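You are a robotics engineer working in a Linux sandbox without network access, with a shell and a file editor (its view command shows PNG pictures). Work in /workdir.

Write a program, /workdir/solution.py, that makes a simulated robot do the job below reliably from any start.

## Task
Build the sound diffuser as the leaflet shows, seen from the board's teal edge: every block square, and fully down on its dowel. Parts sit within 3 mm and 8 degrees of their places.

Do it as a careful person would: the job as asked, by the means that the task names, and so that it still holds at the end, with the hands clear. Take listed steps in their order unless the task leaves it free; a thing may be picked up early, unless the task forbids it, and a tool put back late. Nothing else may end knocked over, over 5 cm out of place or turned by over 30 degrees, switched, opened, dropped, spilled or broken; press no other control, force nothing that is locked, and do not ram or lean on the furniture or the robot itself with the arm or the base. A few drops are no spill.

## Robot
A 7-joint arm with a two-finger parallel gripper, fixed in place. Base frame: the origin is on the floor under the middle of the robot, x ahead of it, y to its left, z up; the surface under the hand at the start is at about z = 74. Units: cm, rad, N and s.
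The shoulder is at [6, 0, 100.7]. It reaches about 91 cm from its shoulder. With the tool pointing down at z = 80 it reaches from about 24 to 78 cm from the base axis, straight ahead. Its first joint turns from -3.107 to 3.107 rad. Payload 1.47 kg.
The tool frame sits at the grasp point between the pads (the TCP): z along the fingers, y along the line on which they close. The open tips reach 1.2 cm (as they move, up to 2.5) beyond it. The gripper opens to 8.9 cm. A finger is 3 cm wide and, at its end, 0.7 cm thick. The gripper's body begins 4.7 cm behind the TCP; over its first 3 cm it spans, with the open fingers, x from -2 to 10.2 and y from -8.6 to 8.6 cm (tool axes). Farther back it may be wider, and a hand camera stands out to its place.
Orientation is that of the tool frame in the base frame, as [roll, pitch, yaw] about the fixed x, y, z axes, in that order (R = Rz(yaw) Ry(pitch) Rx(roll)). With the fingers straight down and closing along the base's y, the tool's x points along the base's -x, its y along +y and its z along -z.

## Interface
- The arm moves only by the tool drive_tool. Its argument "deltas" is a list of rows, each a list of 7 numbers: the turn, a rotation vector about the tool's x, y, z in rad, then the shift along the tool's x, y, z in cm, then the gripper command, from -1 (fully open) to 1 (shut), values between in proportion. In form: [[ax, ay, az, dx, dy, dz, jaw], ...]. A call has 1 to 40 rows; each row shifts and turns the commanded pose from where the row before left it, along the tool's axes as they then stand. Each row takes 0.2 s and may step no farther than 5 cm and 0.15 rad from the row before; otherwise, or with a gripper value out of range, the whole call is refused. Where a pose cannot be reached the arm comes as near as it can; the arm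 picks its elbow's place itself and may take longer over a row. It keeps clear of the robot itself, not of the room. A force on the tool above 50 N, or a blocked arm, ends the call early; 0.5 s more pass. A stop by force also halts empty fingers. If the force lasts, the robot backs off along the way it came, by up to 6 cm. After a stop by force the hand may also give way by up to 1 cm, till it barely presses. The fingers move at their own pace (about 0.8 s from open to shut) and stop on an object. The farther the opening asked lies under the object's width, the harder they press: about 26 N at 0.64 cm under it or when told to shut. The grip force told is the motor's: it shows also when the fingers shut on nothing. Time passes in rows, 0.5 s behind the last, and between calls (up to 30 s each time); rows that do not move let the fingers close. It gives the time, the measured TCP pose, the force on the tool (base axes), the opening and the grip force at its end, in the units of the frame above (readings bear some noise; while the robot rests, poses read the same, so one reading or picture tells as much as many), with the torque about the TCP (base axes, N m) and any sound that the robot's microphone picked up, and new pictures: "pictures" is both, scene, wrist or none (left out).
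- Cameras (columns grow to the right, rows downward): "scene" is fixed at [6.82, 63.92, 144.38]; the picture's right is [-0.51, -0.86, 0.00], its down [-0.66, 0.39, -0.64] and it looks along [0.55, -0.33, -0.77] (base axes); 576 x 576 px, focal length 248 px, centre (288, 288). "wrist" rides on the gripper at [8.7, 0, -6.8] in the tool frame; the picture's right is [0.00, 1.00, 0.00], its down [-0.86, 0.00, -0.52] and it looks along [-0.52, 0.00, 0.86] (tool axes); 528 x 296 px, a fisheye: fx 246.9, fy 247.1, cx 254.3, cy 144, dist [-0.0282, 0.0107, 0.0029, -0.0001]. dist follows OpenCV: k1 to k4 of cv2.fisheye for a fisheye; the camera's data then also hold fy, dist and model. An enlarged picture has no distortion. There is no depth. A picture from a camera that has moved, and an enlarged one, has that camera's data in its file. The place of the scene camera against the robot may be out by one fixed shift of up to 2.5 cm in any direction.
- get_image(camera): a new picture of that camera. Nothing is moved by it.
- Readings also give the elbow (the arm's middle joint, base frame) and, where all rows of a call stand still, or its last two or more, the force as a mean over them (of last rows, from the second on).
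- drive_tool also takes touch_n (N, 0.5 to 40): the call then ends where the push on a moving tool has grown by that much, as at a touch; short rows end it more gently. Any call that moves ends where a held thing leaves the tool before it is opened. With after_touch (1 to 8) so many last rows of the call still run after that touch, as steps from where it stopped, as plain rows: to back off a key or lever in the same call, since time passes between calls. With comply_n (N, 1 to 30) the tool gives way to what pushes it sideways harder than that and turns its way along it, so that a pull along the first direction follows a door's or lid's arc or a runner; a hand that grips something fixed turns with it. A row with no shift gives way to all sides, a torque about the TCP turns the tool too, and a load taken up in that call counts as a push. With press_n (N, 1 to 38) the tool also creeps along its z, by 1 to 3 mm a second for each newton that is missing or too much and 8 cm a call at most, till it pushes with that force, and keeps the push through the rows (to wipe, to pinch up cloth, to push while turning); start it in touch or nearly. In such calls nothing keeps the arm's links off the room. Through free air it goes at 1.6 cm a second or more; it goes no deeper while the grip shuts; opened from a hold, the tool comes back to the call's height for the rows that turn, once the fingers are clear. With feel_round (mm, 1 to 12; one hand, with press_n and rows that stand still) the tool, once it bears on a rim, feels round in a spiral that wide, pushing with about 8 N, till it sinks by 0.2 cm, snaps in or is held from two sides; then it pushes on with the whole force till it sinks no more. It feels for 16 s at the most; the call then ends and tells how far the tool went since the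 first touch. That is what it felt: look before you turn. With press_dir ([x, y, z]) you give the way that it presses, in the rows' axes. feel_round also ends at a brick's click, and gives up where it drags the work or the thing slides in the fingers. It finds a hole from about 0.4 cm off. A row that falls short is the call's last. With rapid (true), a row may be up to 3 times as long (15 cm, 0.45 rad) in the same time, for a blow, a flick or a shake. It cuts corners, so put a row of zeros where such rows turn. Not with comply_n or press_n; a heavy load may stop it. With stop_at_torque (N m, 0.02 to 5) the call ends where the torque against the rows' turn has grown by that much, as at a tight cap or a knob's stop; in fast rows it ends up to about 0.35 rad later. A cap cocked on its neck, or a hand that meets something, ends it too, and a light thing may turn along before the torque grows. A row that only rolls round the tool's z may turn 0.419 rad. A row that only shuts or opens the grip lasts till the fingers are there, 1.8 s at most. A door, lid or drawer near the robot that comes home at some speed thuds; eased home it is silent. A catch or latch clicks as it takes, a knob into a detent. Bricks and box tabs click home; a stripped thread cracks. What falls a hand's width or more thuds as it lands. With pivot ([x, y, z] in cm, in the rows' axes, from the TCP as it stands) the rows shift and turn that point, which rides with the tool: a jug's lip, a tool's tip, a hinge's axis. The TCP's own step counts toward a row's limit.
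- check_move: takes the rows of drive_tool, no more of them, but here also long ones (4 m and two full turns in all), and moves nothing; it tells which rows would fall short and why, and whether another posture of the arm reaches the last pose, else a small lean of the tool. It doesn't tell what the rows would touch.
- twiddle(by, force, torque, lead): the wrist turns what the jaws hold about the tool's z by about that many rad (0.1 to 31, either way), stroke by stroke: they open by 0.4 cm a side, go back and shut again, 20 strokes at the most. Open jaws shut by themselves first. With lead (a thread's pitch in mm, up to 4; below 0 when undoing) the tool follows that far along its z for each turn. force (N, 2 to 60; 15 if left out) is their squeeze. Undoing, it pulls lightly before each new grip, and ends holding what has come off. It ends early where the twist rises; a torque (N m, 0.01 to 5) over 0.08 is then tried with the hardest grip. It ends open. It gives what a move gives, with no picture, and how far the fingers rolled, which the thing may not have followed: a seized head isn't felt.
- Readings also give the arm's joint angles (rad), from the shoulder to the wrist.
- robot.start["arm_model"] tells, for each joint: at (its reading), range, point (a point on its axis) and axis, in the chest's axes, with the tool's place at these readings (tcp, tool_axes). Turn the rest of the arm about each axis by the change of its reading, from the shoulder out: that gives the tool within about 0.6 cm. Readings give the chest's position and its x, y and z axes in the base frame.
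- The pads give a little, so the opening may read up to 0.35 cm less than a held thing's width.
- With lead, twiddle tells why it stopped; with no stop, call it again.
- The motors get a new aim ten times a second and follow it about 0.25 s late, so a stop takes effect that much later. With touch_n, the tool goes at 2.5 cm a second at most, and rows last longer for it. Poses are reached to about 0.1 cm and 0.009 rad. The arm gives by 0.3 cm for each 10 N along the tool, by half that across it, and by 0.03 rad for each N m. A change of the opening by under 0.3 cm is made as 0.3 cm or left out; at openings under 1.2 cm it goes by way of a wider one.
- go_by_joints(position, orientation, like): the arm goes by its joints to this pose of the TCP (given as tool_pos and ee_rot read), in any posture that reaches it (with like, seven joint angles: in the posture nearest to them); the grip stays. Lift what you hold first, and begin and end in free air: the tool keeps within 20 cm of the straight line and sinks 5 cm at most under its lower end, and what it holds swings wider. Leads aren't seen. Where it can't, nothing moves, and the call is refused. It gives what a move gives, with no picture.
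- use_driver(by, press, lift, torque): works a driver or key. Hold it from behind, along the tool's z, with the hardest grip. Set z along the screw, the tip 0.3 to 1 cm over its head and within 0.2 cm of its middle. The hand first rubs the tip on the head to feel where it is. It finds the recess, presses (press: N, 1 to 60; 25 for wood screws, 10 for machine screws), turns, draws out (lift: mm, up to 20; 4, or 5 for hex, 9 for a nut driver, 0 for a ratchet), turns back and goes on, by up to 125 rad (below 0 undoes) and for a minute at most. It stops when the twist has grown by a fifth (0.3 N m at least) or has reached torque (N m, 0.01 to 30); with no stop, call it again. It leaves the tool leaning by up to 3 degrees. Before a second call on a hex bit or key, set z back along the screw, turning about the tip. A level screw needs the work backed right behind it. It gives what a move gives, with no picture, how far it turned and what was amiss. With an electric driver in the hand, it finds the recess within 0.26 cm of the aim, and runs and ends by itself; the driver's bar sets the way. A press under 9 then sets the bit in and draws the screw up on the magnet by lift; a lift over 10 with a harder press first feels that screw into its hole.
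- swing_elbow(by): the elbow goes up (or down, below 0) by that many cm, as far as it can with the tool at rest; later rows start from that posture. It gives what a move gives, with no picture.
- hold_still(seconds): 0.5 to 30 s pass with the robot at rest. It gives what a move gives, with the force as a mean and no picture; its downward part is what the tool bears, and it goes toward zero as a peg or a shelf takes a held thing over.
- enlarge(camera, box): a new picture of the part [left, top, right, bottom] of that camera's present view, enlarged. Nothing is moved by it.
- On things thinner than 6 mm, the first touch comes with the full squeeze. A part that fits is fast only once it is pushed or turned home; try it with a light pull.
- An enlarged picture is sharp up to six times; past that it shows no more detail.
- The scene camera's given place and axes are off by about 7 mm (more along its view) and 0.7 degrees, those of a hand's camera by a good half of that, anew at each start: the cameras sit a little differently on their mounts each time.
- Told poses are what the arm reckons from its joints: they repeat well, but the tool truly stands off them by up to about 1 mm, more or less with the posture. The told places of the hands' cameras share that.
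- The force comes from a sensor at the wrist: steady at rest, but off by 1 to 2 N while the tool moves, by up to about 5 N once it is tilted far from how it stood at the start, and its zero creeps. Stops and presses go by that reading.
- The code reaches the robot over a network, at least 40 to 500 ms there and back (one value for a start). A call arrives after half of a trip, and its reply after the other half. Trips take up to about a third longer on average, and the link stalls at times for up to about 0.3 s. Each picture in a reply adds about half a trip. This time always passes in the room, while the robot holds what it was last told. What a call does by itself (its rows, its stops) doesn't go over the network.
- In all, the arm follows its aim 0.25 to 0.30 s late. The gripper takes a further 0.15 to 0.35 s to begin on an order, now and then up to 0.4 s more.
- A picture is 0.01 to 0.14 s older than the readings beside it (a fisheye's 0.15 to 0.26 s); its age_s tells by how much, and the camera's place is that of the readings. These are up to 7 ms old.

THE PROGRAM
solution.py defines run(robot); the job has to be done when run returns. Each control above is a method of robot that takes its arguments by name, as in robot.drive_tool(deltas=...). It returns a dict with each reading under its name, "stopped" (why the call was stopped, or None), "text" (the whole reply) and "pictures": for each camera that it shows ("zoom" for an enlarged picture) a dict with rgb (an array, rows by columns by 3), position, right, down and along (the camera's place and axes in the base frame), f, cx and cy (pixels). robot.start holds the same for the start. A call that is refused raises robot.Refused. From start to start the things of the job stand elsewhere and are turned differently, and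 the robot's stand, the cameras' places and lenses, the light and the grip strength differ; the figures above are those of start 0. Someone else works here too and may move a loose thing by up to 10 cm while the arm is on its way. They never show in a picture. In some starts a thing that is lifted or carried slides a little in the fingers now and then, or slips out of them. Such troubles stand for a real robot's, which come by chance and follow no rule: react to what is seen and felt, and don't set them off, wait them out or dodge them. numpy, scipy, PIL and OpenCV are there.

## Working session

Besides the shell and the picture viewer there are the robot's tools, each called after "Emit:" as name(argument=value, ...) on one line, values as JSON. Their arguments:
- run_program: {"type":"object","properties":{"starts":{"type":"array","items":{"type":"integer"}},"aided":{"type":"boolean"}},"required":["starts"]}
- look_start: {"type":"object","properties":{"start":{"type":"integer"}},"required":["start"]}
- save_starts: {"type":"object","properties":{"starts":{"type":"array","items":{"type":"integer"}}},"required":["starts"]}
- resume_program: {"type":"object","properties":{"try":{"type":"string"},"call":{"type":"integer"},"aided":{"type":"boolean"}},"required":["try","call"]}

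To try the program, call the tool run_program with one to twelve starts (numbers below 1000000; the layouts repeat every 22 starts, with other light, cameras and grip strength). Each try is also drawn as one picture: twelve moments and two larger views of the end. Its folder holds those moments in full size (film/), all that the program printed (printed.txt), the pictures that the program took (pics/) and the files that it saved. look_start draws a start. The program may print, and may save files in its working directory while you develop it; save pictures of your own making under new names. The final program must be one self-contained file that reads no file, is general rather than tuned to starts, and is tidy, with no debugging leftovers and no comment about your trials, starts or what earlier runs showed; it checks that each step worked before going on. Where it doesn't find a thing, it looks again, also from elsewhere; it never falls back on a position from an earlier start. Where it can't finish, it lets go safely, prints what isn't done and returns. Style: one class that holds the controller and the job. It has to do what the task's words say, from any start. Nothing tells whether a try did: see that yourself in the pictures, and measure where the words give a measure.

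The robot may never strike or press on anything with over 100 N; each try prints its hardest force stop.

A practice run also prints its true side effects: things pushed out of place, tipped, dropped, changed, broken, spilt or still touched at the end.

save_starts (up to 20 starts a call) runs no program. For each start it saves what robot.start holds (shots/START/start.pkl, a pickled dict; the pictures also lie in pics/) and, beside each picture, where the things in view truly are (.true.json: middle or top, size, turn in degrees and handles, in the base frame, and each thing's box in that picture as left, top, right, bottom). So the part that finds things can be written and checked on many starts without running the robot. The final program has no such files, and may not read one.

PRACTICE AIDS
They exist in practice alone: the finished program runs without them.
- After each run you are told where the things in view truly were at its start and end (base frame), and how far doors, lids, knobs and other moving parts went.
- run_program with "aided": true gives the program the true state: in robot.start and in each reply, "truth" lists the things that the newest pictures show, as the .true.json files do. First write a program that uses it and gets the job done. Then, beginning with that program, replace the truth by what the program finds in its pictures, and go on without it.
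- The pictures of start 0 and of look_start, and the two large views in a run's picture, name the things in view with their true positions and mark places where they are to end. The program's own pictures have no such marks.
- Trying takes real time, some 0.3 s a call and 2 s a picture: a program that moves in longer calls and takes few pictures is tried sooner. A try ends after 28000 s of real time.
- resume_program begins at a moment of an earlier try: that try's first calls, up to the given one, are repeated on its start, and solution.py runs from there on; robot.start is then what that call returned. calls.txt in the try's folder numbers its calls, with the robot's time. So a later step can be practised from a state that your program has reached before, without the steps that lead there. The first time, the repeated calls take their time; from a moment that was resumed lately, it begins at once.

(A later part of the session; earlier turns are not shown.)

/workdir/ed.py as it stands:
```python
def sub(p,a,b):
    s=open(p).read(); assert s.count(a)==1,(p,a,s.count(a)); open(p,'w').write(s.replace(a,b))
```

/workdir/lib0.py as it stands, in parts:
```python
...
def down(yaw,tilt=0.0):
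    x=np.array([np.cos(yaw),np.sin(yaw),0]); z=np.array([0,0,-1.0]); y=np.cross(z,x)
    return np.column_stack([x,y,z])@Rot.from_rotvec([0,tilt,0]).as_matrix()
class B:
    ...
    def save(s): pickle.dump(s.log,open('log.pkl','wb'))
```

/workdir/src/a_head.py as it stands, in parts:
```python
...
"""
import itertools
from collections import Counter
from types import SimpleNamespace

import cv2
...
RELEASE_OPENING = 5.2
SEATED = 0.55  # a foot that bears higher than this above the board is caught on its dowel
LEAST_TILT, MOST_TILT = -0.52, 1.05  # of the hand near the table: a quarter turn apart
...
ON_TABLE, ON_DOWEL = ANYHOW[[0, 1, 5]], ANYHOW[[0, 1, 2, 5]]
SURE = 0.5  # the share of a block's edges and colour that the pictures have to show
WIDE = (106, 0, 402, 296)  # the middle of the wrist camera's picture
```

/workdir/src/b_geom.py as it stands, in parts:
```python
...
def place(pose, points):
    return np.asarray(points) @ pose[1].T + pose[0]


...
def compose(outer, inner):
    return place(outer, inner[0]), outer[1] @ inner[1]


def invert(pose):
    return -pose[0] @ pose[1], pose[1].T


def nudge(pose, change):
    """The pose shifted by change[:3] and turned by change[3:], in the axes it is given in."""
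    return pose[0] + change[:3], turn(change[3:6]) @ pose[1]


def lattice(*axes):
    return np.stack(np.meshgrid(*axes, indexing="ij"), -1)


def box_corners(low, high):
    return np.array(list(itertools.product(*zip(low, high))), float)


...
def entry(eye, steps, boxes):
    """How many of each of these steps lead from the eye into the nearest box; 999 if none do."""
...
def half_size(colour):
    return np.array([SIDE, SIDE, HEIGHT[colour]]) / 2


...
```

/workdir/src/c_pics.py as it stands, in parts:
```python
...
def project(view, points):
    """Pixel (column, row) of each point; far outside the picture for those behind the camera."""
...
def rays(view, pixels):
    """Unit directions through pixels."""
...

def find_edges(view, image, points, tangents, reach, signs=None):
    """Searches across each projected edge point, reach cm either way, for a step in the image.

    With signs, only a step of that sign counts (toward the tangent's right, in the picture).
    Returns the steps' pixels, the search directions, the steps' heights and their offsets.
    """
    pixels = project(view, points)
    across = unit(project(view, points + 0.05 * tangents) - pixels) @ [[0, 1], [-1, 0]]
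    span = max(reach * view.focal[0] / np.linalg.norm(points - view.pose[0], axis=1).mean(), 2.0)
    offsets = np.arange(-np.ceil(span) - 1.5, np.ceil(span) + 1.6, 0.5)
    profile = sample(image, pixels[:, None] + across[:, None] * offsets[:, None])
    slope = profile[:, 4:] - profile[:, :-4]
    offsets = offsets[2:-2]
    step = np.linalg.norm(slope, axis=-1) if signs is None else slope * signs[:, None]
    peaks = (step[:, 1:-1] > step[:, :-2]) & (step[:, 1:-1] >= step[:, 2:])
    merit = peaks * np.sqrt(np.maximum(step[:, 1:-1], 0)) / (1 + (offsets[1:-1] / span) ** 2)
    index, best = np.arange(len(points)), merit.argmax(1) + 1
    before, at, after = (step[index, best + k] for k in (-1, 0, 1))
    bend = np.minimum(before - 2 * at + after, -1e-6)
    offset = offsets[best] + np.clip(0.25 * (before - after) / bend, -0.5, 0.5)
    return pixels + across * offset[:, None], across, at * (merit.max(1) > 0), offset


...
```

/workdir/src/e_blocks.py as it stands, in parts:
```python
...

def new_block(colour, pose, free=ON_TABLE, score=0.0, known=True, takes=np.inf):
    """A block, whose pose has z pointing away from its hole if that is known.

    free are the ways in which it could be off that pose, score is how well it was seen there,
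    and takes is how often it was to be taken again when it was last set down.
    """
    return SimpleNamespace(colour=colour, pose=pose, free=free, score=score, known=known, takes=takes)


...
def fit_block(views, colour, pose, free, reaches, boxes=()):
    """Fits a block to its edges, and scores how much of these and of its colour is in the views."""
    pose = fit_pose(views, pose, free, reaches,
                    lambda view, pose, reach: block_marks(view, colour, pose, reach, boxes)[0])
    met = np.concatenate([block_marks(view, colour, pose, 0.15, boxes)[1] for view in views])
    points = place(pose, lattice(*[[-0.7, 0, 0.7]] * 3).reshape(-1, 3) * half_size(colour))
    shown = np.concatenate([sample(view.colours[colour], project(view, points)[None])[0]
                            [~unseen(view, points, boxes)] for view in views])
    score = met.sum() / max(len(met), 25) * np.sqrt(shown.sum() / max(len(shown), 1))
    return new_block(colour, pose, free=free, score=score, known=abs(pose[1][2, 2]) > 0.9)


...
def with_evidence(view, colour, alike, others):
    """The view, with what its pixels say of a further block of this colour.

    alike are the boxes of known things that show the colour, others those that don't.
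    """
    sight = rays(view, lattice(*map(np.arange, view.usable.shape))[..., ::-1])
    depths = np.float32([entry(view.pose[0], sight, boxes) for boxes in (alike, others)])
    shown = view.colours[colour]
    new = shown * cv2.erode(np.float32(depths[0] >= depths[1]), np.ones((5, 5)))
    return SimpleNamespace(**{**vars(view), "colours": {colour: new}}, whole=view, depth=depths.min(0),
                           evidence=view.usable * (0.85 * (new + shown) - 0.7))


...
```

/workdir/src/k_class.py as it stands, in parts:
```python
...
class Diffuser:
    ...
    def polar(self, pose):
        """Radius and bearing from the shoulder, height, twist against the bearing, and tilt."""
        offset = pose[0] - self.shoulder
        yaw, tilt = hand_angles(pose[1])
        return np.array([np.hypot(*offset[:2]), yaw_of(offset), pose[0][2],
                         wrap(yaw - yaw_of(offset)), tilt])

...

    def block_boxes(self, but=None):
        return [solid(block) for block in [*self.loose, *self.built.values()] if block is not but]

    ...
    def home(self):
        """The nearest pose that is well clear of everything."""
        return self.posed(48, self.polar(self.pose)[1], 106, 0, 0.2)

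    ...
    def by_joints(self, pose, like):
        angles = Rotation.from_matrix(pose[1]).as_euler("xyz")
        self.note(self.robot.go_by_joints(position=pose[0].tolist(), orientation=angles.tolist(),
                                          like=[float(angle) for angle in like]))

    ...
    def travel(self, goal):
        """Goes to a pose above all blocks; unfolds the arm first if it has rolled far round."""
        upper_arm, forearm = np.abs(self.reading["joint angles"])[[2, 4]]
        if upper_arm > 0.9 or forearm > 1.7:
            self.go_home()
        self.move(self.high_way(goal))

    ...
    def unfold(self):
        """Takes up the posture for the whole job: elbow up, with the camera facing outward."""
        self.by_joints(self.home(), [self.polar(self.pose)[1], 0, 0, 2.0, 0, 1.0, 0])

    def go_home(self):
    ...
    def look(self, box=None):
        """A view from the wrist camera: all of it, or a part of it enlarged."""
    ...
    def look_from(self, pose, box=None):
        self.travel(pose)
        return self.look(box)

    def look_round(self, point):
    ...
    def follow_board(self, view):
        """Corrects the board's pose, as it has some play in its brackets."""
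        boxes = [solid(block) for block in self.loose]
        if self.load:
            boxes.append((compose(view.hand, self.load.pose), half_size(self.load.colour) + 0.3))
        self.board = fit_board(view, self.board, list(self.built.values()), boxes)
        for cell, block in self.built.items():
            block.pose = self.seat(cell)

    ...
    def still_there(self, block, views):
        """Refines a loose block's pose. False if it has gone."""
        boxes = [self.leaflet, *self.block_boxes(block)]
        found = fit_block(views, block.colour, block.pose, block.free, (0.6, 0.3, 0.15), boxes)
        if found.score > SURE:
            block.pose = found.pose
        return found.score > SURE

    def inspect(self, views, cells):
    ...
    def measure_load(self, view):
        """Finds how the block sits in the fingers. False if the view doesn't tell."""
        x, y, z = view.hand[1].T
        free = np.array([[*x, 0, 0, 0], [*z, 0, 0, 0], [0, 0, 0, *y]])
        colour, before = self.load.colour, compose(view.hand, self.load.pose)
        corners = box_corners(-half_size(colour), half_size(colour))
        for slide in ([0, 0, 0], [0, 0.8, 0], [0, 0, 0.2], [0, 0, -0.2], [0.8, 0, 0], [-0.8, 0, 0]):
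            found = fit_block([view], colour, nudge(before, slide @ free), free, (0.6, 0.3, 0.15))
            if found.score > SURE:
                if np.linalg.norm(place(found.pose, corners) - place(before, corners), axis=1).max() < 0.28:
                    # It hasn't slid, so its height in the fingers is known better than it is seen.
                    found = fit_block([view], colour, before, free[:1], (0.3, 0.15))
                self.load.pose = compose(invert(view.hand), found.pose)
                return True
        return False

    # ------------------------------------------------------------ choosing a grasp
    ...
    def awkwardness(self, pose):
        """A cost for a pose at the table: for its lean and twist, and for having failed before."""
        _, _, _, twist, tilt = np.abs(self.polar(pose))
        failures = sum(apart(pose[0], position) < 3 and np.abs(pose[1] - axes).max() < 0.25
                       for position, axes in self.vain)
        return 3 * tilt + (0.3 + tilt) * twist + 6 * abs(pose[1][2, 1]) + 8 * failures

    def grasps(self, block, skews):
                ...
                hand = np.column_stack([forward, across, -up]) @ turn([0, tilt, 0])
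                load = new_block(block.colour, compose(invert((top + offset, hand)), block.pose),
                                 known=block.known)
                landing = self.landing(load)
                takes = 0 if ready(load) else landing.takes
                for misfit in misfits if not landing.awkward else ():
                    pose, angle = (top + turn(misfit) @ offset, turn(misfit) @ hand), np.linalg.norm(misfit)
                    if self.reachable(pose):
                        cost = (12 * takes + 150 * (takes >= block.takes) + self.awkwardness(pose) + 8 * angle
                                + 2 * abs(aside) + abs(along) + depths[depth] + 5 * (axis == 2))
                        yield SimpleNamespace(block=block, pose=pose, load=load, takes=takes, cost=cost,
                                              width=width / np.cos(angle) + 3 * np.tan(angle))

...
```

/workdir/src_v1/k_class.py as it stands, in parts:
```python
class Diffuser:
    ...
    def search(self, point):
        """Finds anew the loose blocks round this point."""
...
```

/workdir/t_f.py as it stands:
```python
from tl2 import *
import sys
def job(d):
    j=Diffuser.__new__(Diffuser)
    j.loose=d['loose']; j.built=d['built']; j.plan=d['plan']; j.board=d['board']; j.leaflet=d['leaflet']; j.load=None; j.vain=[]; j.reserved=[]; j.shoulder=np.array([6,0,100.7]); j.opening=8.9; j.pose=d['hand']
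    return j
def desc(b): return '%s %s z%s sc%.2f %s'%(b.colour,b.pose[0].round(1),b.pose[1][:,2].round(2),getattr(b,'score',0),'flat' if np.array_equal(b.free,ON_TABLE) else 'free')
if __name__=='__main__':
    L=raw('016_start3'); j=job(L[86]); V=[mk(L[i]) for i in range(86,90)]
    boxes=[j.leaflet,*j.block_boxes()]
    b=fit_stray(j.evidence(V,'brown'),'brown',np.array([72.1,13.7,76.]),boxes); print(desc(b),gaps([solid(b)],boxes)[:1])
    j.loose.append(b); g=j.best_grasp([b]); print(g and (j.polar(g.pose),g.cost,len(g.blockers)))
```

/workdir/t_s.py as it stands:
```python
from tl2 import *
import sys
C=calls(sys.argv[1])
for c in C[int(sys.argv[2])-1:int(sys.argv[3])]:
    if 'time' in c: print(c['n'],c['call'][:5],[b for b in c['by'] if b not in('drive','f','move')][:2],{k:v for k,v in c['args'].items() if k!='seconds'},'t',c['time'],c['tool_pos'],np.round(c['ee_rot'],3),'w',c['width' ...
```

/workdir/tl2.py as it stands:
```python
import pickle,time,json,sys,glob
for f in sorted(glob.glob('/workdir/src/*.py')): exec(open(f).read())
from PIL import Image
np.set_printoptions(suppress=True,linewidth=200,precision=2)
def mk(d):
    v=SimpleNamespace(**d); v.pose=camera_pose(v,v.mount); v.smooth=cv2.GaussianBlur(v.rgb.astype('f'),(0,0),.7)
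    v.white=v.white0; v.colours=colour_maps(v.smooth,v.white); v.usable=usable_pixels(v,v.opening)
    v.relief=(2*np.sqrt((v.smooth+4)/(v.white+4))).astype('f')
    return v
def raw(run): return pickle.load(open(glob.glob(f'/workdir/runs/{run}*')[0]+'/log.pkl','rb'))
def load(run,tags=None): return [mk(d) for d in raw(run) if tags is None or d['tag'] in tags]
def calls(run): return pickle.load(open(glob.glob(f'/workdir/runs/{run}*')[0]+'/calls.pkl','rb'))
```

View /workdir/tmp/l.png

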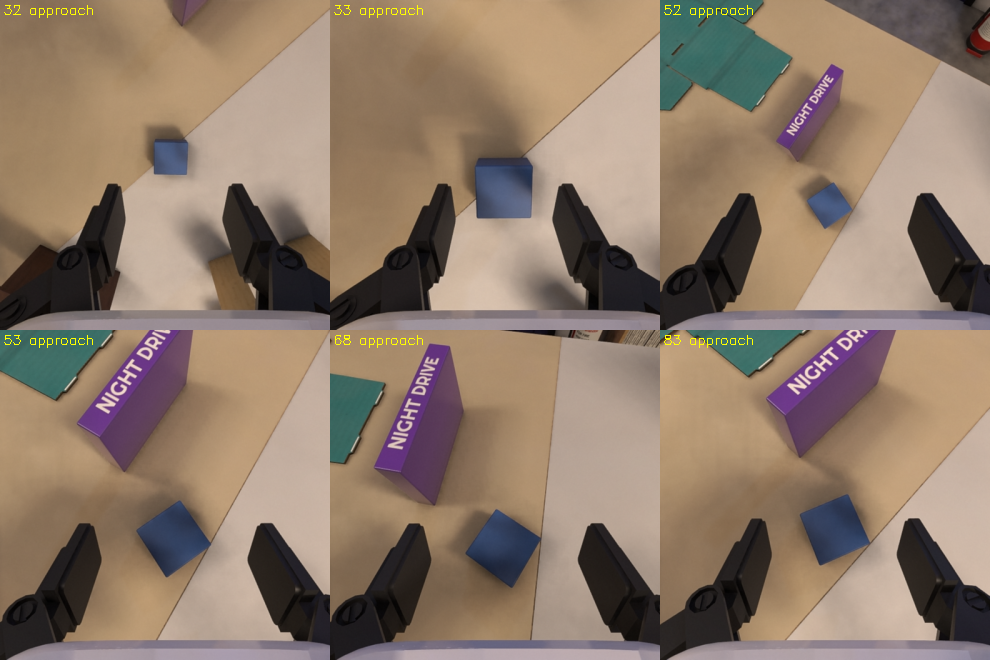

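```bash
cd /workdir && export OMP_NUM_THREADS=1 && python3 t_s.py 018_start18 777 789 q | cut -c1-230;  python3 t_s.py 018_start18 829 860 q | cut -c1-230; sed -n '/^771 /,$p' runs/018_start18/trace.txt | grep -v inspect | cut -c1-170 | head -24; python3 - <<'E'
from t_f import *
L=raw('018_start18')
print([(i,x['n'],x['tag']) for i,x in enumerate(L) if x['tag'] in('approach','park') and 760<x['n']])
E
```

```text
778 drive ['approach', 'pick'] {'deltas': (6, -0.3932584269662922), 'touch_n': 5} t 1363.6 [62.69, 1.07, 77.83] [3.13 0.52 0.02] w 6.19 F [0.3, -0.1, 0.7] [ 0.2  1.1 -0.3  0.9  0.2  1.7 -0.1]
779 drive ['set_fingers', 'pick'] {'deltas': (3, 1.0)} t 1365.4 [62.69, 1.07, 77.85] [3.14 0.52 0.02] w 4.0 F [-0.2, -0.3, 0.8] [ 0.2  1.1 -0.3  0.9  0.2  1.7 -0.1]
780 drive ['carry', 'carry'] {'deltas': (5, 1.0)} t 1367.6 [62.71, 1.08, 83.13] [3.14 0.52 0.02] w 4.0 F [0.3, -0.3, -0.6] [ 0.2  1.  -0.3  0.9  0.2  1.8 -0.1]
781 drive ['carry', 'carry'] {'deltas': (15, 1.0)} t 1371.2 [61.99, 1.08, 83.22] [ 3.14 -1.04  0.01] w 4.0 F [-0.3, -1.0, 2.2] [-0.5  0.7  0.6  2.5  0.2 -1.  -0.4]
782 hold_ ['rest', 'look'] {} t 1372.4 [61.99, 1.09, 83.22] [ 3.14 -1.04  0.01] w 4.0 F [0.0, -1.2, 2.7] [-0.5  0.7  0.6  2.5  0.2 -1.  -0.4]
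784 drive ['park', 'work_toward'] {'deltas': (4, 1.0), 'touch_n': 5} t 1373.8 [62.26, 1.12, 83.35] [-3.14 -1.01  0.02] w 4.0 F [0.6, -0.2, 2.0] [-0.5  0.6  0.6  2.5  0.2 -0.9 -0.4]
785 hold_ ['rest', 'park'] {} t 1375.0 [62.27, 1.12, 83.35] [-3.14 -1.01  0.02] w 4.0 F [0.4, -0.7, 1.1] [-0.5  0.6  0.6  2.5  0.2 -0.9 -0.4]
786 drive ['rise', 'review'] {'deltas': (8, 1.0)} t 1377.2 [62.27, 1.07, 93.62] [-3.14 -1.01  0.02] w 4.0 F [0.2, -0.5, -0.2] [-0.6  0.2  0.7  2.5  0.2 -0.6 -0.3]
787 drive ['go_home', 'review'] {'deltas': (9, 1.0)} t 1380.2 [54.09, 0.95, 106.12] [ 3.14 -0.2   0.02] w 4.0 F [0.3, -0.4, -0.2] [ 0.2 -0.2 -0.1  2.  -0.   1.1  0. ]
788 go_by ['by_joints', 'unfold'] {'position': [54.00043478010702, 0.9482116761419037, 106.0], 'orientation': [3.141592653589793, -0.19999999999999996, 0.019964069386641636], 'like': [0.01996406938664161, 0.0, 0.0, 2.0, 0.0, 1.0, 
789 drive ['set_fingers', 'survey'] {'deltas': (3, 1.0)} t 1382.4 [54.0, 0.97, 106.02] [ 3.14 -0.2   0.02] w 4.0 F [0.2, -0.4, -0.2] [ 0.1 -0.2 -0.   2.  -0.   1.1  0. ]
829 drive ['carry', 'carry'] {'deltas': (3, 1.0)} t 1439.6 [53.63, 33.73, 98.96] [ 3.14 -0.1  -0.6 ] w 4.0 F [0.3, -0.5, -0.3] [ 0.5  0.4  0.2  1.5 -0.2  1.2  1.3]
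830 drive ['carry', 'carry'] {'deltas': (13, 1.0)} t 1442.8 [70.05, 22.68, 99.01] [ 3.13 -1.    0.35] w 4.0 F [0.2, -0.2, 0.0] [ 0.9  0.5 -0.8  1.9 -1.1 -0.4  1.3]
831 hold_ ['rest', 'look'] {} t 1444.0 [70.05, 22.68, 98.98] [ 3.13 -1.    0.35] w 4.0 F [0.2, -0.4, 0.2] [ 0.9  0.5 -0.8  1.9 -1.1 -0.4  1.3]
833 drive ['park', 'work_toward'] {'deltas': (12, 1.0), 'touch_n': 5} t 1451.8 [70.13, 22.71, 83.37] [-3.14 -1.01  0.34] w 4.0 F [0.3, -1.1, 1.8] [ 1.   1.  -0.9  2.  -0.5 -0.8  1. ]
834 hold_ ['rest', 'park'] {} t 1453.0 [70.11, 22.71, 83.36] [-3.14 -1.01  0.34] w 4.0 F [0.6, -0.7, 1.8] [ 1.   1.  -0.9  2.  -0.5 -0.8  1. ]
835 drive ['rise', 'review'] {'deltas': (8, 1.0)} t 1455.2 [70.2, 22.68, 94.32] [-3.14 -1.01  0.34] w 4.0 F [0.0, -0.9, 0.1] [ 1.   0.7 -0.9  2.  -0.9 -0.6  1.1]
836 drive ['go_home', 'review'] {'deltas': (10, 1.0)} t 1458.1 [51.25, 15.95, 106.09] [-3.14 -0.2   0.34] w 4.0 F [0.1, -0.7, -0.2] [ 1.   0.7 -1.3  1.3 -2.4 -1.5  2.6]
837 drive ['rise', 'review'] {'deltas': (3, 1.0)} t 1459.4 [51.24, 15.96, 106.08] [-3.14 -0.2   0.34] w 4.0 F [0.2, -0.6, -0.1] [ 1.   0.7 -1.3  1.3 -2.4 -1.5  2.6]
838 drive ['go_home', 'review'] {'deltas': (3, 1.0)} t 1460.6 [51.34, 16.01, 105.96] [ 3.14 -0.2   0.34] w 4.0 F [0.1, -0.7, -0.1] [ 1.   0.7 -1.3  1.3 -2.4 -1.5  2.6]
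839 drive ['rise', 'review'] {'deltas': (3, 1.0)} t 1461.9 [51.33, 16.01, 105.96] [ 3.14 -0.2   0.34] w 4.0 F [0.0, -0.7, 0.0] [ 1.   0.7 -1.3  1.3 -2.4 -1.5  2.6]
840 drive ['go_home', 'review'] {'deltas': (3, 1.0)} t 1463.2 [51.2, 15.97, 106.01] [ 3.14 -0.2   0.34] w 4.0 F [0.2, -0.8, -0.1] [ 1.   0.7 -1.3  1.3 -2.4 -1.5  2.6]
841 drive ['rise', 'review'] {'deltas': (3, 1.0)} t 1464.5 [51.2, 15.98, 106.01] [ 3.14 -0.2   0.34] w 4.0 F [0.2, -0.8, -0.1] [ 1.   0.7 -1.3  1.3 -2.4 -1.5  2.6]
842 drive ['go_home', 'review'] {'deltas': (3, 1.0)} t 1465.7 [51.28, 15.94, 106.0] [ 3.14 -0.21  0.34] w 4.0 F [0.3, -0.6, -0.1] [ 1.1  0.7 -1.3  1.3 -2.4 -1.4  2.6]
843 drive ['rise', 'review'] {'deltas': (3, 1.0)} t 1467.0 [51.28, 15.94, 106.0] [ 3.14 -0.21  0.34] w 4.0 F [0.2, -0.6, -0.1] [ 1.1  0.7 -1.3  1.3 -2.4 -1.4  2.6]
844 drive ['go_home', 'review'] {'deltas': (3, 1.0)} t 1468.2 [51.28, 15.96, 105.99] [-3.14 -0.2   0.34] w 4.0 F [0.0, -0.7, -0.2] [ 1.   0.7 -1.3  1.3 -2.4 -1.5  2.6]
845 drive ['carry', 'carry'] {'deltas': (3, 1.0)} t 1470.2 [51.28, 15.96, 105.99] [-3.14 -0.2   0.34] w 4.0 F [0.1, -0.6, -0.2] [ 1.   0.7 -1.3  1.3 -2.4 -1.5  2.6]
846 drive ['carry', 'carry'] {'deltas': (9, 1.0)} t 1472.7 [53.19, 8.61, 105.92] [ 3.14 -1.    0.17] w 4.0 F [0.2, -0.7, 0.1] [ 2.7  0.4 -2.8  2.5 -1.7 -0.3  1.6]
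847 hold_ ['rest', 'look'] {} t 1473.9 [53.21, 8.62, 105.96] [-3.14 -1.    0.17] w 4.0 F [0.2, -0.7, 0.1] [ 2.7  0.4 -2.8  2.5 -1.7 -0.3  1.6]
849 drive ['park', 'withdraw'] {'deltas': (14, 1.0), 'touch_n': 5} t 1484.0 [53.04, 8.54, 84.33] [ 3.13 -1.04  0.19] w 4.0 F [-0.2, -0.7, 0.5] [ 1.   0.7 -0.9  2.8 -0.2 -1.2  0.6]
850 drive ['lower', 'park'] {'deltas': (11, 1.0), 'touch_n': 5} t 1486.1 [53.1, 8.52, 83.22] [ 3.14 -1.04  0.19] w 4.0 F [0.0, -0.9, 1.6] [ 1.   0.7 -0.9  2.7 -0.2 -1.2  0.6]
851 hold_ ['rest', 'lower'] {} t 1487.3 [53.11, 8.52, 83.23] [ 3.14 -1.04  0.19] w 4.0 F [0.0, -0.9, 1.0] [ 1.   0.7 -0.9  2.7 -0.2 -1.2  0.6]
852 drive ['set_fingers', 'let_go'] {'deltas': (3, -0.1685393258426966)} t 1488.9 [53.11, 8.52, 83.23] [ 3.14 -1.04  0.19] w 5.26 F [0.1, -0.9, 1.4] [ 1.   0.7 -0.9  2.7 -0.2 -1.2  0.6]
853 drive ['rise', 'let_go'] {'deltas': (6, -0.1685393258426966)} t 1490.7 [53.09, 8.51, 89.74] [ 3.14 -1.04  0.19] w 5.26 F [0.1, -0.6, 1.4] [ 1.2  0.4 -1.1  2.8 -0.3 -1.   0.4]
854 drive ['rise', 'withdraw'] {'deltas': (3, -0.1685393258426966)} t 1491.9 [53.1, 8.51, 89.73] [ 3.14 -1.04  0.19] w 5.26 F [0.0, -0.6, 1.2] [ 1.2  0.4 -1.1  2.8 -0.3 -1.   0.4]
855 drive ['go_home', 'travel'] {'deltas': (9, -0.1685393258426966)} t 1495.3 [53.32, 8.57, 106.03] [-3.14 -0.19  0.18] w 5.26 F [0.1, -0.5, 1.0] [-0.1 -0.2  0.3  2.   0.1  1.1 -0. ]
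856 go_by ['by_joints', 'unfold'] {'position': [53.239584451190034, 8.55541607675355, 106.0], 'orientation': [3.141592653589793, -0.19999999999999996, 0.1794070463370132], 'like': [0.1794070463370132, 0.0, 0.0, 2.0, 0.0, 1.0, 0.0]
857 drive ['travel', 'withdraw'] {'deltas': (3, -0.1685393258426966)} t 1497.7 [53.25, 8.51, 105.93] [ 3.14 -0.2   0.18] w 5.26 F [0.0, -0.6, 1.0] [ 0.1 -0.2  0.   2.   0.   1.1 -0. ]
771 t1351 choose 1 tan [62.   1.1 76. ] z[ 1.    0.02 -0.  ] sc0.00 flat [56.65  0.02 77.82  0.   -0.52] o6.2 c13 0s
779 t1365 pick w 4.0
779 t1365 free_spot tan [63.8  1.2 79.1] z[ 0. -0.  1.] sc0.00 flat 1s
781 t1371 carry 3.5
783 t1372 measure_load True [-0.3 -0.  -3. ] 57.4
785 t1375 stop {'touch_n': 5} foot [ 35.33 -14.82   1.37] F [0.4, -0.7, 1.1] [0.07, 0.05, 0.12] ['stopped in row 2: touch; the commanded pose now lies on the ']
788 t1381 unfold None
813 t1413 survey 16 [] []
828 t1436 free_spot tan [71.6 23.2 79.1] z[ 0. -0.  1.] sc0.00 flat 1s
830 t1443 carry 18.5
832 t1444 measure_load True [-0.82 -0.   -2.64] 57.7
834 t1453 stop {'touch_n': 5} foot [25.12  6.23  0.83] F [0.6, -0.7, 1.8] [0.01, 0.09, 0.1] ['stopped in row 10: touch; the commanded pose now lies on the']
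844 t1468 free_spot tan [54.8  8.9 79.1] z[ 0. -0.  1.] sc0.00 flat 1s
846 t1473 carry 24.8
848 t1474 measure_load True [-2.7  -0.   -1.42] 59.6
851 t1487 stop {'touch_n': 5} foot [ 23.55 -15.81  -1.56] F [0.0, -0.9, 1.0] [0.03, 0.16, 0.1] ['stopped in row 8: touch; the commanded pose now lies on the ']
856 t1496 unfold None
[(156, 766, 'park'), (157, 774, 'approach'), (158, 777, 'approach'), (159, 783, 'park'), (173, 832, 'park'), (174, 848, 'park')]
```

```bash
cd /workdir && export OMP_NUM_THREADS=1 && cat > t_o.py <<'E'
from t_f import *
def wire(im,v,pose,half,col):
    c=box_corners(-half,half)
    for i in range(8):
        for k in (1,2,4):
            if not i&k:
                p=project(v,place(pose,np.linspace(c[i],c[i|k],8)))
                if np.abs(p).max()<3000: cv2.polylines(im,[p.round().astype(np.int32)],False,col,1,cv2.LINE_AA)
if __name__=='__main__':
    L=raw(sys.argv[1]); ims=[]
    for i in map(int,sys.argv[2:]):
        x=L[i]; v=mk(x); im=v.rgb.copy()
        if x['load']: wire(im,v,compose(v.hand,x['load'].pose),half_size(x['load'].colour),(255,0,255))
        for b in x['loose']: wire(im,v,b.pose,half_size(b.colour),(0,255,0))
        ims.append(cv2.resize(im,(330,330),interpolation=cv2.INTER_AREA))
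    while len(ims)%3: ims.append(ims[0]*0)
    Image.fromarray(np.vstack([np.hstack(ims[i:i+3]) for i in range(0,len(ims),3)])).save('tmp/l.png')
E
python3 t_o.py 018_start18 156 157 158 159 173 174
```

```text
(no output)
```

View /workdir/tmp/l.png

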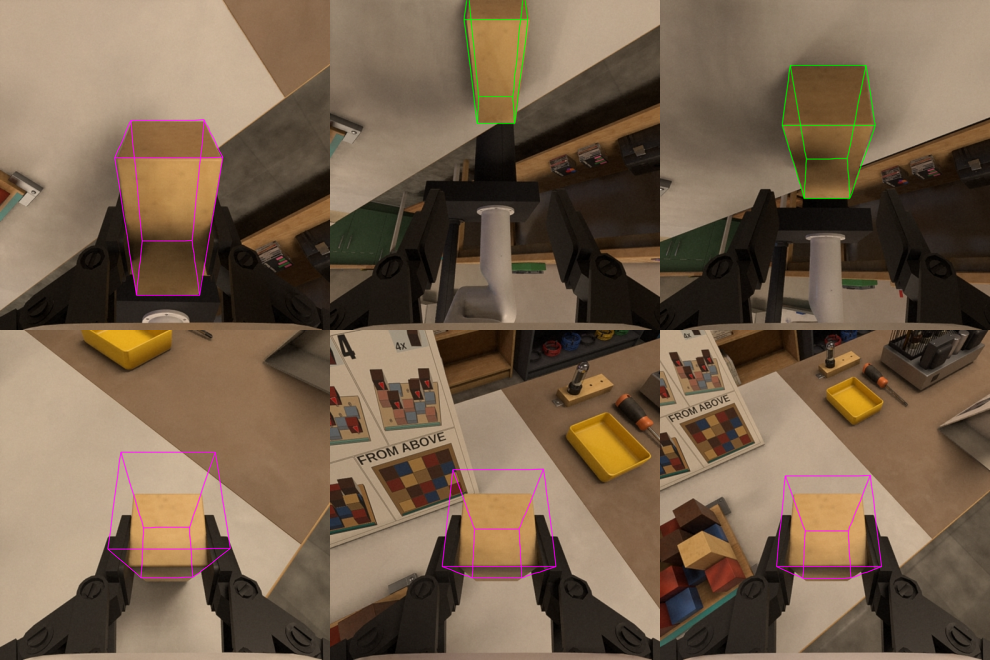

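```bash
cd /workdir && export OMP_NUM_THREADS=1 && cat runs/018_start18/printed.txt | cut -c1-420 | sort | uniq -c; grep -n "go_by" runs/018_start18/calls.txt | tail -5 | cut -c1-250; python3 - <<'E'
from t_f import *
import glob
# how far do the rolls get, over all natural runs?
for d in sorted(glob.glob('runs/01[5678]_*')):
    C=pickle.load(open(d+'/calls.pkl','rb')); Q=np.array([c['joint angles'] for c in C if 'joint angles' in c])
    U=[np.round(C[i-1]['joint angles'],1) for i,c in enumerate(C) if c['call']=='go_by_joints' and i>1 and 'joint angles' in C[i-1] and (abs(C[i-1]['joint angles'][4])>1.2 or abs(C[i-1]['joint angles'][2])>1.2)]
    print(d[5:],np.abs(Q).max(0)[[2,4]],Q[:,5].min(),[u.tolist() for u in U])
E
```

```text
      3 Looking again: a block slipped out of the fingers.
      5 Looking again: it found no way there; nothing moved.
      2 Looking again: the place for a block wasn't bare.
      1 Not finished: it found no way there; nothing moved. Blocks still to be set: tan.
      1 built 16 calls 857 pics 175 t 1497.7
281:281 488.8 s go_by_joints
338:338 584.8 s go_by_joints
643:643 1121.2 s go_by_joints
788:788 1381.2 s go_by_joints
856:856 1496.5 s go_by_joints
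015_start0 [1.98 2.92] -0.63 [[-0.5, 0.5, 2.0, 2.0, -0.6, 1.2, 0.4], [-0.2, 0.6, 2.0, 2.0, -0.7, 1.3, 0.5]]
015_start19 [2.   2.77] -1.414 [[-1.7, -0.6, 2.0, 1.3, -2.5, -1.4, 2.7], [2.8, 0.5, -2.0, 2.0, 0.6, 1.2, -0.4], [-1.4, 0.6, 2.0, 2.0, -0.6, 1.3, 0.5]]
015_start2 [1.98 0.69] -0.391 [[2.5, 0.6, -2.0, 2.0, 0.6, 1.3, -0.4]]
015_start4 [1.06 0.51] -0.401 []
015_start5 [2.04 3.06] -1.571 [[0.9, 0.5, -0.8, 1.3, -2.7, -1.4, 2.9]]
015_start7 [1.31 0.75] -0.712 []
015_start8 [2.1  3.04] -1.426 [[2.6, 0.4, -2.1, 2.0, 0.4, 1.2, -0.3], [2.5, 0.5, -2.0, 2.0, 0.5, 1.2, -0.4], [-1.7, 0.4, 2.1, 2.0, -0.4, 1.2, 0.3], [-1.9, -0.6, 1.9, 1.3, -2.5, -1.4, 2.7]]
015_start9 [1.75 0.59] -0.4 []
016_start3 [2.16 2.87] -0.56 [[-1.7, 0.3, 2.1, 2.0, -0.4, 1.1, 0.3], [-1.4, 0.6, 2.0, 2.0, -0.7, 1.3, 0.5], [-1.7, 0.4, 2.1, 2.0, -0.4, 1.2, 0.3], [-1.4, 0.6, 2.0, 2.0, -0.7, 1.3, 0.5], [-1.9, 0.3, 2.2, 2.0, -0.3, 1.1, 0.2], [-1.5, 0.4, 2.0, 2.0, -0.5, 1.2, 0.3], [-1.4, 0.6, 2.0, 2.0, -0.7, 1.3, 0.5], [-1.7, 0.4, 2.1, 2.0, -0.4, 1.2, 0.3], [-1.7, 0.3, 2.1, 2.0, -0.3, 1.1, 0.3], [-1.7, 0.3, 2.1, 2.0, -0.3, 1.1, 0.3], [-1.4, 0.6, 2.0, 2.0, -0.7, 1.3, 0.5], [-1.9, 0.3, 2.2, 2.0, -0.3, 1.1, 0.2], [-1.6, 0.4, 2.1, 2.0, -0.4, 1.2, 0.3]]
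016_start4 [2.11 3.08] -1.567 [[1.4, 0.5, -0.9, 1.3, -2.7, -1.4, 2.8], [-1.7, -0.6, 2.0, 1.3, -2.5, -1.4, 2.7], [2.2, 0.4, -2.1, 2.0, 0.4, 1.2, -0.3], [1.4, 0.5, -0.9, 1.3, -2.7, -1.4, 2.8]]
016_start6 [2.08 3.06] -1.436 [[2.5, 0.4, -2.1, 2.0, 0.4, 1.2, -0.3]]
016_start7 [1.02 0.69] -1.433 []
017_start14 [2.  2.9] -1.225 [[2.6, 0.5, -2.0, 2.0, 0.5, 1.2, -0.4], [2.9, 0.5, -2.0, 2.0, 0.6, 1.2, -0.4]]
017_start3 [2.12 3.06] -1.194 [[1.3, 0.4, -2.0, 2.0, 0.4, 1.2, -0.3], [-1.8, 0.3, 2.1, 2.0, -0.4, 1.2, 0.3]]
017_start4 [2.05 3.08] -1.557 [[2.6, 0.5, -2.0, 2.0, 0.5, 1.2, -0.4], [1.4, 0.5, -0.9, 1.3, -2.7, -1.4, 2.8], [-0.9, 0.4, 2.0, 2.0, -0.4, 1.2, 0.3], [2.6, 0.5, -2.0, 2.0, 0.5, 1.2, -0.4]]
017_start6 [2.04 2.68] -1.501 [[-0.9, 0.5, 2.0, 2.0, -0.5, 1.2, 0.4], [1.3, 0.7, -1.4, 1.3, -2.3, -1.5, 2.6], [2.4, 0.4, -2.0, 2.0, 0.5, 1.2, -0.4]]
017_start7 [1.75 0.82] -0.735 []
017_start9 [1.75 2.92] -1.602 [[1.5, 0.5, -0.9, 1.2, -2.7, -1.4, 2.8]]
018_start11 [2.07 2.28] -1.166 [[-0.4, 0.5, 2.0, 2.0, -0.6, 1.2, 0.4]]
018_start12 [1.04 1.28] -0.75 []
018_start13 [1.1  0.82] -0.539 []
018_start15 [0.85 0.51] -0.389 []
018_start17 [0.85 0.62] -0.414 []
018_start18 [2.83 2.41] -1.468 []
018_start21 [0.96 0.57] -0.408 []
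018_start23 [2.01 0.68] -1.196 [[2.9, 0.5, -2.0, 2.0, 0.5, 1.2, -0.4]]
018_start32 [1.77 0.75] -1.213 []
018_start38 [0.93 0.47] -0.428 []
018_start42 [2.49 2.  ] -0.588 [[-0.4, 1.0, 2.0, 1.9, -1.0, 1.6, 0.7], [2.7, 0.2, -2.5, 2.0, 0.1, 1.1, -0.1]]
```

```bash
cd /workdir && python3 - <<'E'
import glob,re,numpy as np
a=[];b=[]
for f in sorted(glob.glob('runs/01[5678]_*/trace.txt')):
    seq=[]
    for l in open(f):
        w=l.split()
        if len(w)>3 and w[2]=='stop' and ("'touch_n': 10" in l or 'press_n' in l):
            z=float(re.search(r'foot \[(.*?)\]',l).group(1).split()[2]); seq.append((z,'feel' in l))
        if len(w)>3 and w[2]=='insert':
            if seq:
                b.append(seq[-1][0])
                if seq[0][0]-seq[-1][0]>.25: a.append((seq[0][0],seq[-1][0],any(x[1] for x in seq)))
            seq=[]
print(len(b),np.percentile(b,[0,1,5,50,95,99,100])); print(sorted(a))
E
```

```text
486 [-0.31   -0.08   -0.06    0.02    0.13    0.3545  0.51  ]
[(0.61, 0.18, True), (0.86, -0.04, False), (0.87, -0.14, False), (0.87, -0.06, False), (0.88, -0.02, False), (0.9, -0.04, False), (0.9, -0.01, False), (0.91, -0.04, False), (0.91, -0.03, False), (0.91, 0.02, False), (0.92, -0.05, False), (0.92, -0.04, False), (0.92, -0.04, False), (0.92, -0.02, False), (0.92, -0.02, False), (0.92, -0.01, False), (0.92, -0.0, False), (0.93, -0.02, False), (0.93, -0.02, False), (0.93, -0.01, False), (0.93, -0.01, False), (0.93, 0.0, False), (0.93, 0.04, False), (0.94, -0.04, False), (0.94, -0.01, False), (0.94, -0.01, False), (0.94, -0.0, False), (0.94, 0.01, False), (0.94, 0.01, False), (0.94, 0.02, False), (0.95, -0.07, True), (0.95, -0.06, True), (0.95, -0.05, False), (0.95, -0.04, False), (0.95, -0.03, False), (0.95, -0.03, False), (0.95, -0.02, False), (0.95, -0.02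, False), (0.95, -0.01, False), (0.95, -0.01, False), (0.95, 0.0, False), (0.95, 0.01, False), (0.95, 0.02, False), (0.95, 0.02, False), (0.96, -0.07, True), (0.96, -0.05, True), (0.96, -0.01, False), (0.96, -0.01, False), (0.96, -0.0, False), (0.96, 0.0, False), (0.96, 0.01, False), (0.96, 0.01, False), (0.96, 0.01, False), (0.96, 0.01, False), (0.96, 0.02, False), (0.97, -0.1, True), (0.97, -0.08, True), (0.97, -0.08, True), (0.97, -0.07, True), (0.97, -0.06, True), (0.97, -0.05, False), (0.97, -0.04, False), (0.97, -0.03, False), (0.97, -0.01, False), (0.97, -0.01, False), (0.97, -0.01, False), (0.97, -0.01, False), (0.97, -0.01, False), (0.97, 0.0, False), (0.97, 0.0, False), (0.97, 0.0, False), (0.97, 0.01, False), (0.97, 0.01, False), (0.97, 0.01, False), (0.97, 0.03, False), (0.98, -0.08, True), (0.98, -0.07, True), (0.98, -0.06, True), (0.98, -0.05, True), (0.98, -0.04, False), (0.98, -0.04, True), (0.98, -0.04, True), (0.98, -0.03, False), (0.98, -0.01, True), (0.98, -0.0, False), (0.98, -0.0, False), (0.98, 0.0, False), (0.98, 0.01, False), (0.98, 0.01, False), (0.98, 0.01, True), (0.98, 0.02, False), (0.98, 0.02, False), (0.98, 0.02, True), (0.98, 0.03, False), (0.98, 0.03, False), (0.98, 0.05, False), (0.99, -0.08, True), (0.99, -0.07, True), (0.99, -0.07, True), (0.99, -0.06, True), (0.99, -0.05, True), (0.99, -0.05, True), (0.99, -0.05, True), (0.99, -0.03, True), (0.99, -0.0, False), (0.99, -0.0, False), (0.99, 0.01, True), (0.99, 0.02, False), (0.99, 0.02, False), (0.99, 0.02, False), (0.99, 0.02, False), (0.99, 0.02, False), (0.99, 0.02, False), (0.99, 0.02, False), (0.99, 0.03, False), (0.99, 0.03, False), (0.99, 0.05, False), (0.99, 0.05, False), (0.99, 0.06, False), (1.0, -0.07, True), (1.0, -0.07, True), (1.0, -0.04, True), (1.0, -0.04, True), (1.0,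 -0.04, True), (1.0, -0.03, True), (1.0, -0.03, True), (1.0, -0.02, True), (1.0, -0.01, False), (1.0, -0.0, False), (1.0, 0.02, False), (1.0, 0.02, False), (1.0, 0.03, False), (1.0, 0.03, False), (1.0, 0.04, False), (1.0, 0.06, False), (1.01, -0.06, True), (1.01, -0.05, True), (1.01, -0.05, True), (1.01, -0.04, True), (1.01, -0.02, False), (1.01, -0.01, False), (1.01, -0.01, True), (1.01, 0.0, False), (1.01, 0.0, True), (1.01, 0.01, True), (1.01, 0.02, False), (1.01, 0.05, False), (1.01, 0.06, False), (1.01, 0.06, False), (1.01, 0.07, False), (1.01, 0.08, False), (1.02, -0.07, True), (1.02, -0.06, True), (1.02, -0.05, True), (1.02, -0.05, True), (1.02, -0.05, True), (1.02, -0.04, True), (1.02, -0.04, True), (1.02, -0.04, True), (1.02, -0.03, True), (1.02, 0.0, True), (1.02, 0.01, False), (1.02, 0.02, False), (1.02, 0.04, False), (1.02, 0.06, False), (1.02, 0.07, False), (1.03, -0.07, True), (1.03, -0.07, True), (1.03, -0.05, True), (1.03, -0.03, True), (1.03, -0.02, True), (1.03, -0.01, True), (1.03, 0.01, False), (1.03, 0.04, False), (1.03, 0.04, False), (1.03, 0.05, False), (1.03, 0.06, False), (1.03, 0.07, False), (1.03, 0.12, False), (1.04, -0.08, True), (1.04, -0.04, True), (1.04, 0.02, False), (1.05, -0.05, True), (1.05, -0.04, True), (1.05, -0.03, True), (1.05, -0.01, False), (1.05, -0.01, True), (1.05, -0.0, True), (1.05, 0.03, True), (1.06, -0.02, True), (1.06, -0.0, False), (1.06, 0.05, False), (1.06, 0.09, False), (1.07, -0.02, True), (1.07, 0.04, True), (1.08, -0.02, True), (1.08, 0.03, True), (1.08, 0.04, False), (1.09, -0.02, True), (1.09, 0.05, True), (1.11, 0.03, True), (1.16, 0.06, True), (1.17, 0.12, True), (1.36, 0.44, False)]
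```

```bash
cd /workdir && export OMP_NUM_THREADS=1 && cp -r src src_018 && python3 - <<'E'
from ed import sub
sub('src/a_head.py','SEATED = 0.55','SEATED = 0.6')
sub('src/a_head.py','import itertools\nfrom collections import Counter\n','import itertools\nfrom collections import Counter\nfrom contextlib import suppress\n')
sub('src/a_head.py',"have to show\n","have to show\nSURE_BY_EDGES = 0.85  # with this share of its edges, a known block needn't show its colour\n")
sub('src/c_pics.py','''def find_edges(''','''def depth_map(view, boxes):
    """For each pixel, how far it is to the nearest of the boxes; 999 if it shows none."""
    pixels = lattice(*map(np.arange, view.usable.shape))[..., ::-1]
    return np.float32(entry(view.pose[0], rays(view, pixels), boxes))


def find_edges(''')
sub('src/e_blocks.py','''    sight = rays(view, lattice(*map(np.arange, view.usable.shape))[..., ::-1])
    depths = np.float32([entry(view.pose[0], sight, boxes) for boxes in (alike, others)])
''','''    depths = np.array([depth_map(view, boxes) for boxes in (alike, others)])
''')
sub('src/e_blocks.py','''def new_block(colour, pose, free=ON_TABLE, score=0.0, known=True, takes=np.inf):
    """A block, whose pose has z pointing away from its hole if that is known.

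    free are the ways in which it could be off that pose, score is how well it was seen there,
    and takes is how often it was to be taken again when it was last set down.
    """
    return SimpleNamespace(colour=colour, pose=pose, free=free, score=score, known=known, takes=takes)
''','''def new_block(colour, pose, free=ON_TABLE, known=True, takes=np.inf, **seen):
    """A block, whose pose has z pointing away from its hole if that is known.

    free are the ways in which it could be off that pose, takes is how often it was to be taken
    again when it was last set down, and the rest tells how well it was seen.
    """
    return SimpleNamespace(colour=colour, pose=pose, free=free, known=known, takes=takes, **seen)
''')
sub('src/e_blocks.py','''    score = met.sum() / max(len(met), 25) * np.sqrt(shown.sum() / max(len(shown), 1))
    return new_block(colour, pose, free=free, score=score, known=abs(pose[1][2, 2]) > 0.9)
''','''    edges = met.sum() / max(len(met), 25)
    return new_block(colour, pose, free=free, known=abs(pose[1][2, 2]) > 0.9, edges=edges,
                     score=edges * np.sqrt(shown.sum() / max(len(shown), 1)))


def confirmed(found):
    """Whether the fit of a block that was expected there shows that it is."""
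    return found.score > SURE or found.edges > SURE_BY_EDGES
''')
K='src/k_class.py'
sub(K,'''        if found.score > SURE:
            block.pose = found.pose
        return found.score > SURE
''','''        if confirmed(found):
            block.pose = found.pose
        return confirmed(found)
''')
sub(K,'''        corners = box_corners(-half_size(colour), half_size(colour))
        for slide in ([0, 0, 0], [0, 0.8, 0], [0, 0, 0.2], [0, 0, -0.2], [0.8, 0, 0], [-0.8, 0, 0]):
            found = fit_block([view], colour, nudge(before, slide @ free), free, (0.6, 0.3, 0.15))
            if found.score > SURE:
                if np.linalg.norm(place(found.pose, corners) - place(before, corners), axis=1).max() < 0.28:
                    # It hasn't slid, so its height in the fingers is known better than it is seen.
                    found = fit_block([view], colour, before, free[:1], (0.3, 0.15))
                self.load.pose = compose(invert(view.hand), found.pose)
                return True
        return False
''','''        slides = [[0, 0, 0], [0, 0.8, 0], [0, 0, 0.2], [0, 0, -0.2], [0.8, 0, 0], [-0.8, 0, 0]]
        slides += [[*(along * self.load.pose[1][::2, 2]), 0] for along in (-1.6, 1.6, -3.2, 3.2)]
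        fits = []
        for slide in slides:
            fits.append(fit_block([view], colour, nudge(before, slide @ free), free, (0.6, 0.3, 0.15)))
            if fits[-1].edges > SURE_BY_EDGES:
                break
        found = max(fits, key=lambda fit: fit.edges)
        if not confirmed(found):
            return False
        corners = box_corners(-half_size(colour), half_size(colour))
        if np.linalg.norm(place(found.pose, corners) - place(before, corners), axis=1).max() < 0.28:
            # It hasn't slid, so its height in the fingers is known better than it is seen.
            found = fit_block([view], colour, before, free[:1], (0.3, 0.15))
        self.load.pose = compose(invert(view.hand), found.pose)
        return True
''')
sub(K,'''        self.by_joints(self.home(), [self.polar(self.pose)[1], 0, 0, 2.0, 0, 1.0, 0])
''','''        with suppress(self.robot.Refused):  # the job can also be done from the present posture
            self.by_joints(self.home(), [self.polar(self.pose)[1], 0, 0, 2.0, 0, 1.0, 0])
''')
sub(K,'''        self.travel(pose)
        return self.look(box)
''','''        """A view of the room, without the part that the load hides."""
        self.travel(pose)
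        view = self.look(box)
        if self.load:
            view.usable *= depth_map(view, [self.load_box(view.hand, 0.3)]) > 99
        return view
''')
sub(K,'''            boxes.append((compose(view.hand, self.load.pose), half_size(self.load.colour) + 0.3))
''','''            boxes.append(self.load_box(view.hand))
''')
sub(K,"self.load_box(view.hand, 0.3)","self.load_box(view.hand)")
sub(K,'''    def block_boxes(self, but=None):''','''    def load_box(self, hand):
        """A box that holds the load with some room to spare."""
        return compose(hand, self.load.pose), half_size(self.load.colour) + 0.3

    def block_boxes(self, but=None):''')
sub(K,'''                        cost = (12 * takes + 150 * (takes >= block.takes) + self.awkwardness(pose) + 8 * angle
                                + 2 * abs(aside) + abs(along) + depths[depth] + 5 * (axis == 2))
''','''                        cost = (12 * takes + 150 * (takes >= block.takes) + self.awkwardness(pose)
                                + 8 * angle + 8 * (angle > 0.5) + 2 * abs(aside) + abs(along)
                                + depths[depth] + 5 * (axis == 2))
''')
E
cat > t_ml.py <<'E'
from t_f import *
# new measure_load against the old result, on all logged views
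old={}; 
for f in sorted(glob.glob('/workdir/src_018/*.py')): exec(open(f).read(),old)
n=0
for d in sorted(sum([glob.glob(f'runs/{r}*') for r in sys.argv[1:]],[])):
    L=pickle.load(open(d+'/log.pkl','rb'))
    for i,x in enumerate(L):
        if x['tag'] in('set_on','park') and x['load']:
            v=mk(x); r=[]
            for D in (old['Diffuser'],Diffuser):
                j=D.__new__(D); j.load=SimpleNamespace(**vars(x['load'])); ok=j.measure_load(v); r.append((ok,j.load.pose))
            n+=1
            if r[0][0]!=r[1][0] or np.abs(r[0][1][0]-r[1][1][0]).max()>.05 or not r[1][0]:
                print(d[5:],i,x['tag'],x['load'].colour,[(ok,p[0].round(2),round(float(np.degrees(np.arctan2(p[1][0,2],-p[1][2,2]))),1)) for ok,p in r])
print(n)
E
python3 t_ml.py 015 016 017 018
```

```text
015_start0 75 park blue [(True, array([-0.15,  0.  ,  1.93]), 31.6), (True, array([-0.48,  0.  ,  2.12]), 25.5)]
015_start19 69 park blue [(True, array([-0.05,  0.  ,  1.96]), 32.1), (True, array([-0.37,  0.  ,  2.11]), 25.7)]
015_start5 22 set_on blue [(True, array([0.08, 0.  , 2.61]), 8.0), (True, array([0.07, 0.  , 3.27]), -1.7)]
015_start5 23 set_on blue [(True, array([0.49, 0.  , 2.47]), 0.1), (True, array([-0.1 ,  0.  ,  3.66]), 9.3)]
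015_start5 68 park blue [(True, array([-0.17, -0.  ,  1.86]), 35.6), (True, array([-0.46, -0.  ,  2.08]), 26.1)]
015_start7 34 park blue [(True, array([-0.18,  0.  ,  2.01]), 43.6), (True, array([-0.22,  0.  ,  2.14]), 25.8)]
016_start7 34 park blue [(True, array([-0.45,  0.  ,  1.74]), 38.6), (True, array([-0.88,  0.  ,  2.09]), 27.6)]
017_start14 82 park red [(True, array([-0.86,  0.  ,  1.89]), -32.2), (True, array([-0.65,  0.  ,  1.44]), -13.7)]
017_start14 118 park brown [(False, array([-2.49,  0.  ,  3.95]), 43.0), (False, array([-2.49,  0.  ,  3.95]), 43.0)]
017_start14 160 park brown [(True, array([-0.55,  0.  ,  1.41]), -23.8), (True, array([-0.74,  0.  ,  1.71]), -29.9)]
017_start7 34 park blue [(True, array([-0.28,  0.  ,  2.03]), 44.8), (True, array([-0.47,  0.  ,  2.31]), 22.9)]
018_start11 56 park blue [(True, array([-0.03, -0.  ,  1.89]), 34.2), (True, array([-0.36,  0.  ,  2.11]), 25.8)]
018_start13 112 park tan [(False, array([-0.69,  0.  ,  5.6 ]), 8.5), (True, array([-0.7,  0. ,  5.6]), 8.5)]
018_start18 159 park tan [(True, array([-0.3 , -0.  ,  2.08]), 57.4), (True, array([-2.71, -0.  ,  3.64]), 59.9)]
018_start18 173 park tan [(True, array([-0.82, -0.  ,  2.44]), 57.7), (True, array([-2.7 , -0.  ,  3.65]), 59.7)]
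018_start23 34 park blue [(True, array([-0.21, -0.  ,  1.98]), 37.2), (True, array([-0.4 , -0.  ,  2.15]), 25.7)]
018_start23 83 set_on red [(True, array([0.71, 0.  , 2.06]), 1.4), (True, array([-0.06, -0.  ,  3.55]), -1.5)]
018_start32 65 set_on red [(True, array([-0.02,  0.  ,  2.62]), 6.0), (True, array([-0.06,  0.  ,  3.78]), 1.1)]
018_start32 66 set_on red [(True, array([0.25, 0.  , 2.87]), -3.1), (True, array([-0.08, -0.  ,  3.77]), 1.3)]
018_start42 154 set_on tan [(True, array([-0.38,  0.  ,  6.18]), -3.3), (True, array([-0.05,  0.  ,  5.87]), 0.7)]
610
```

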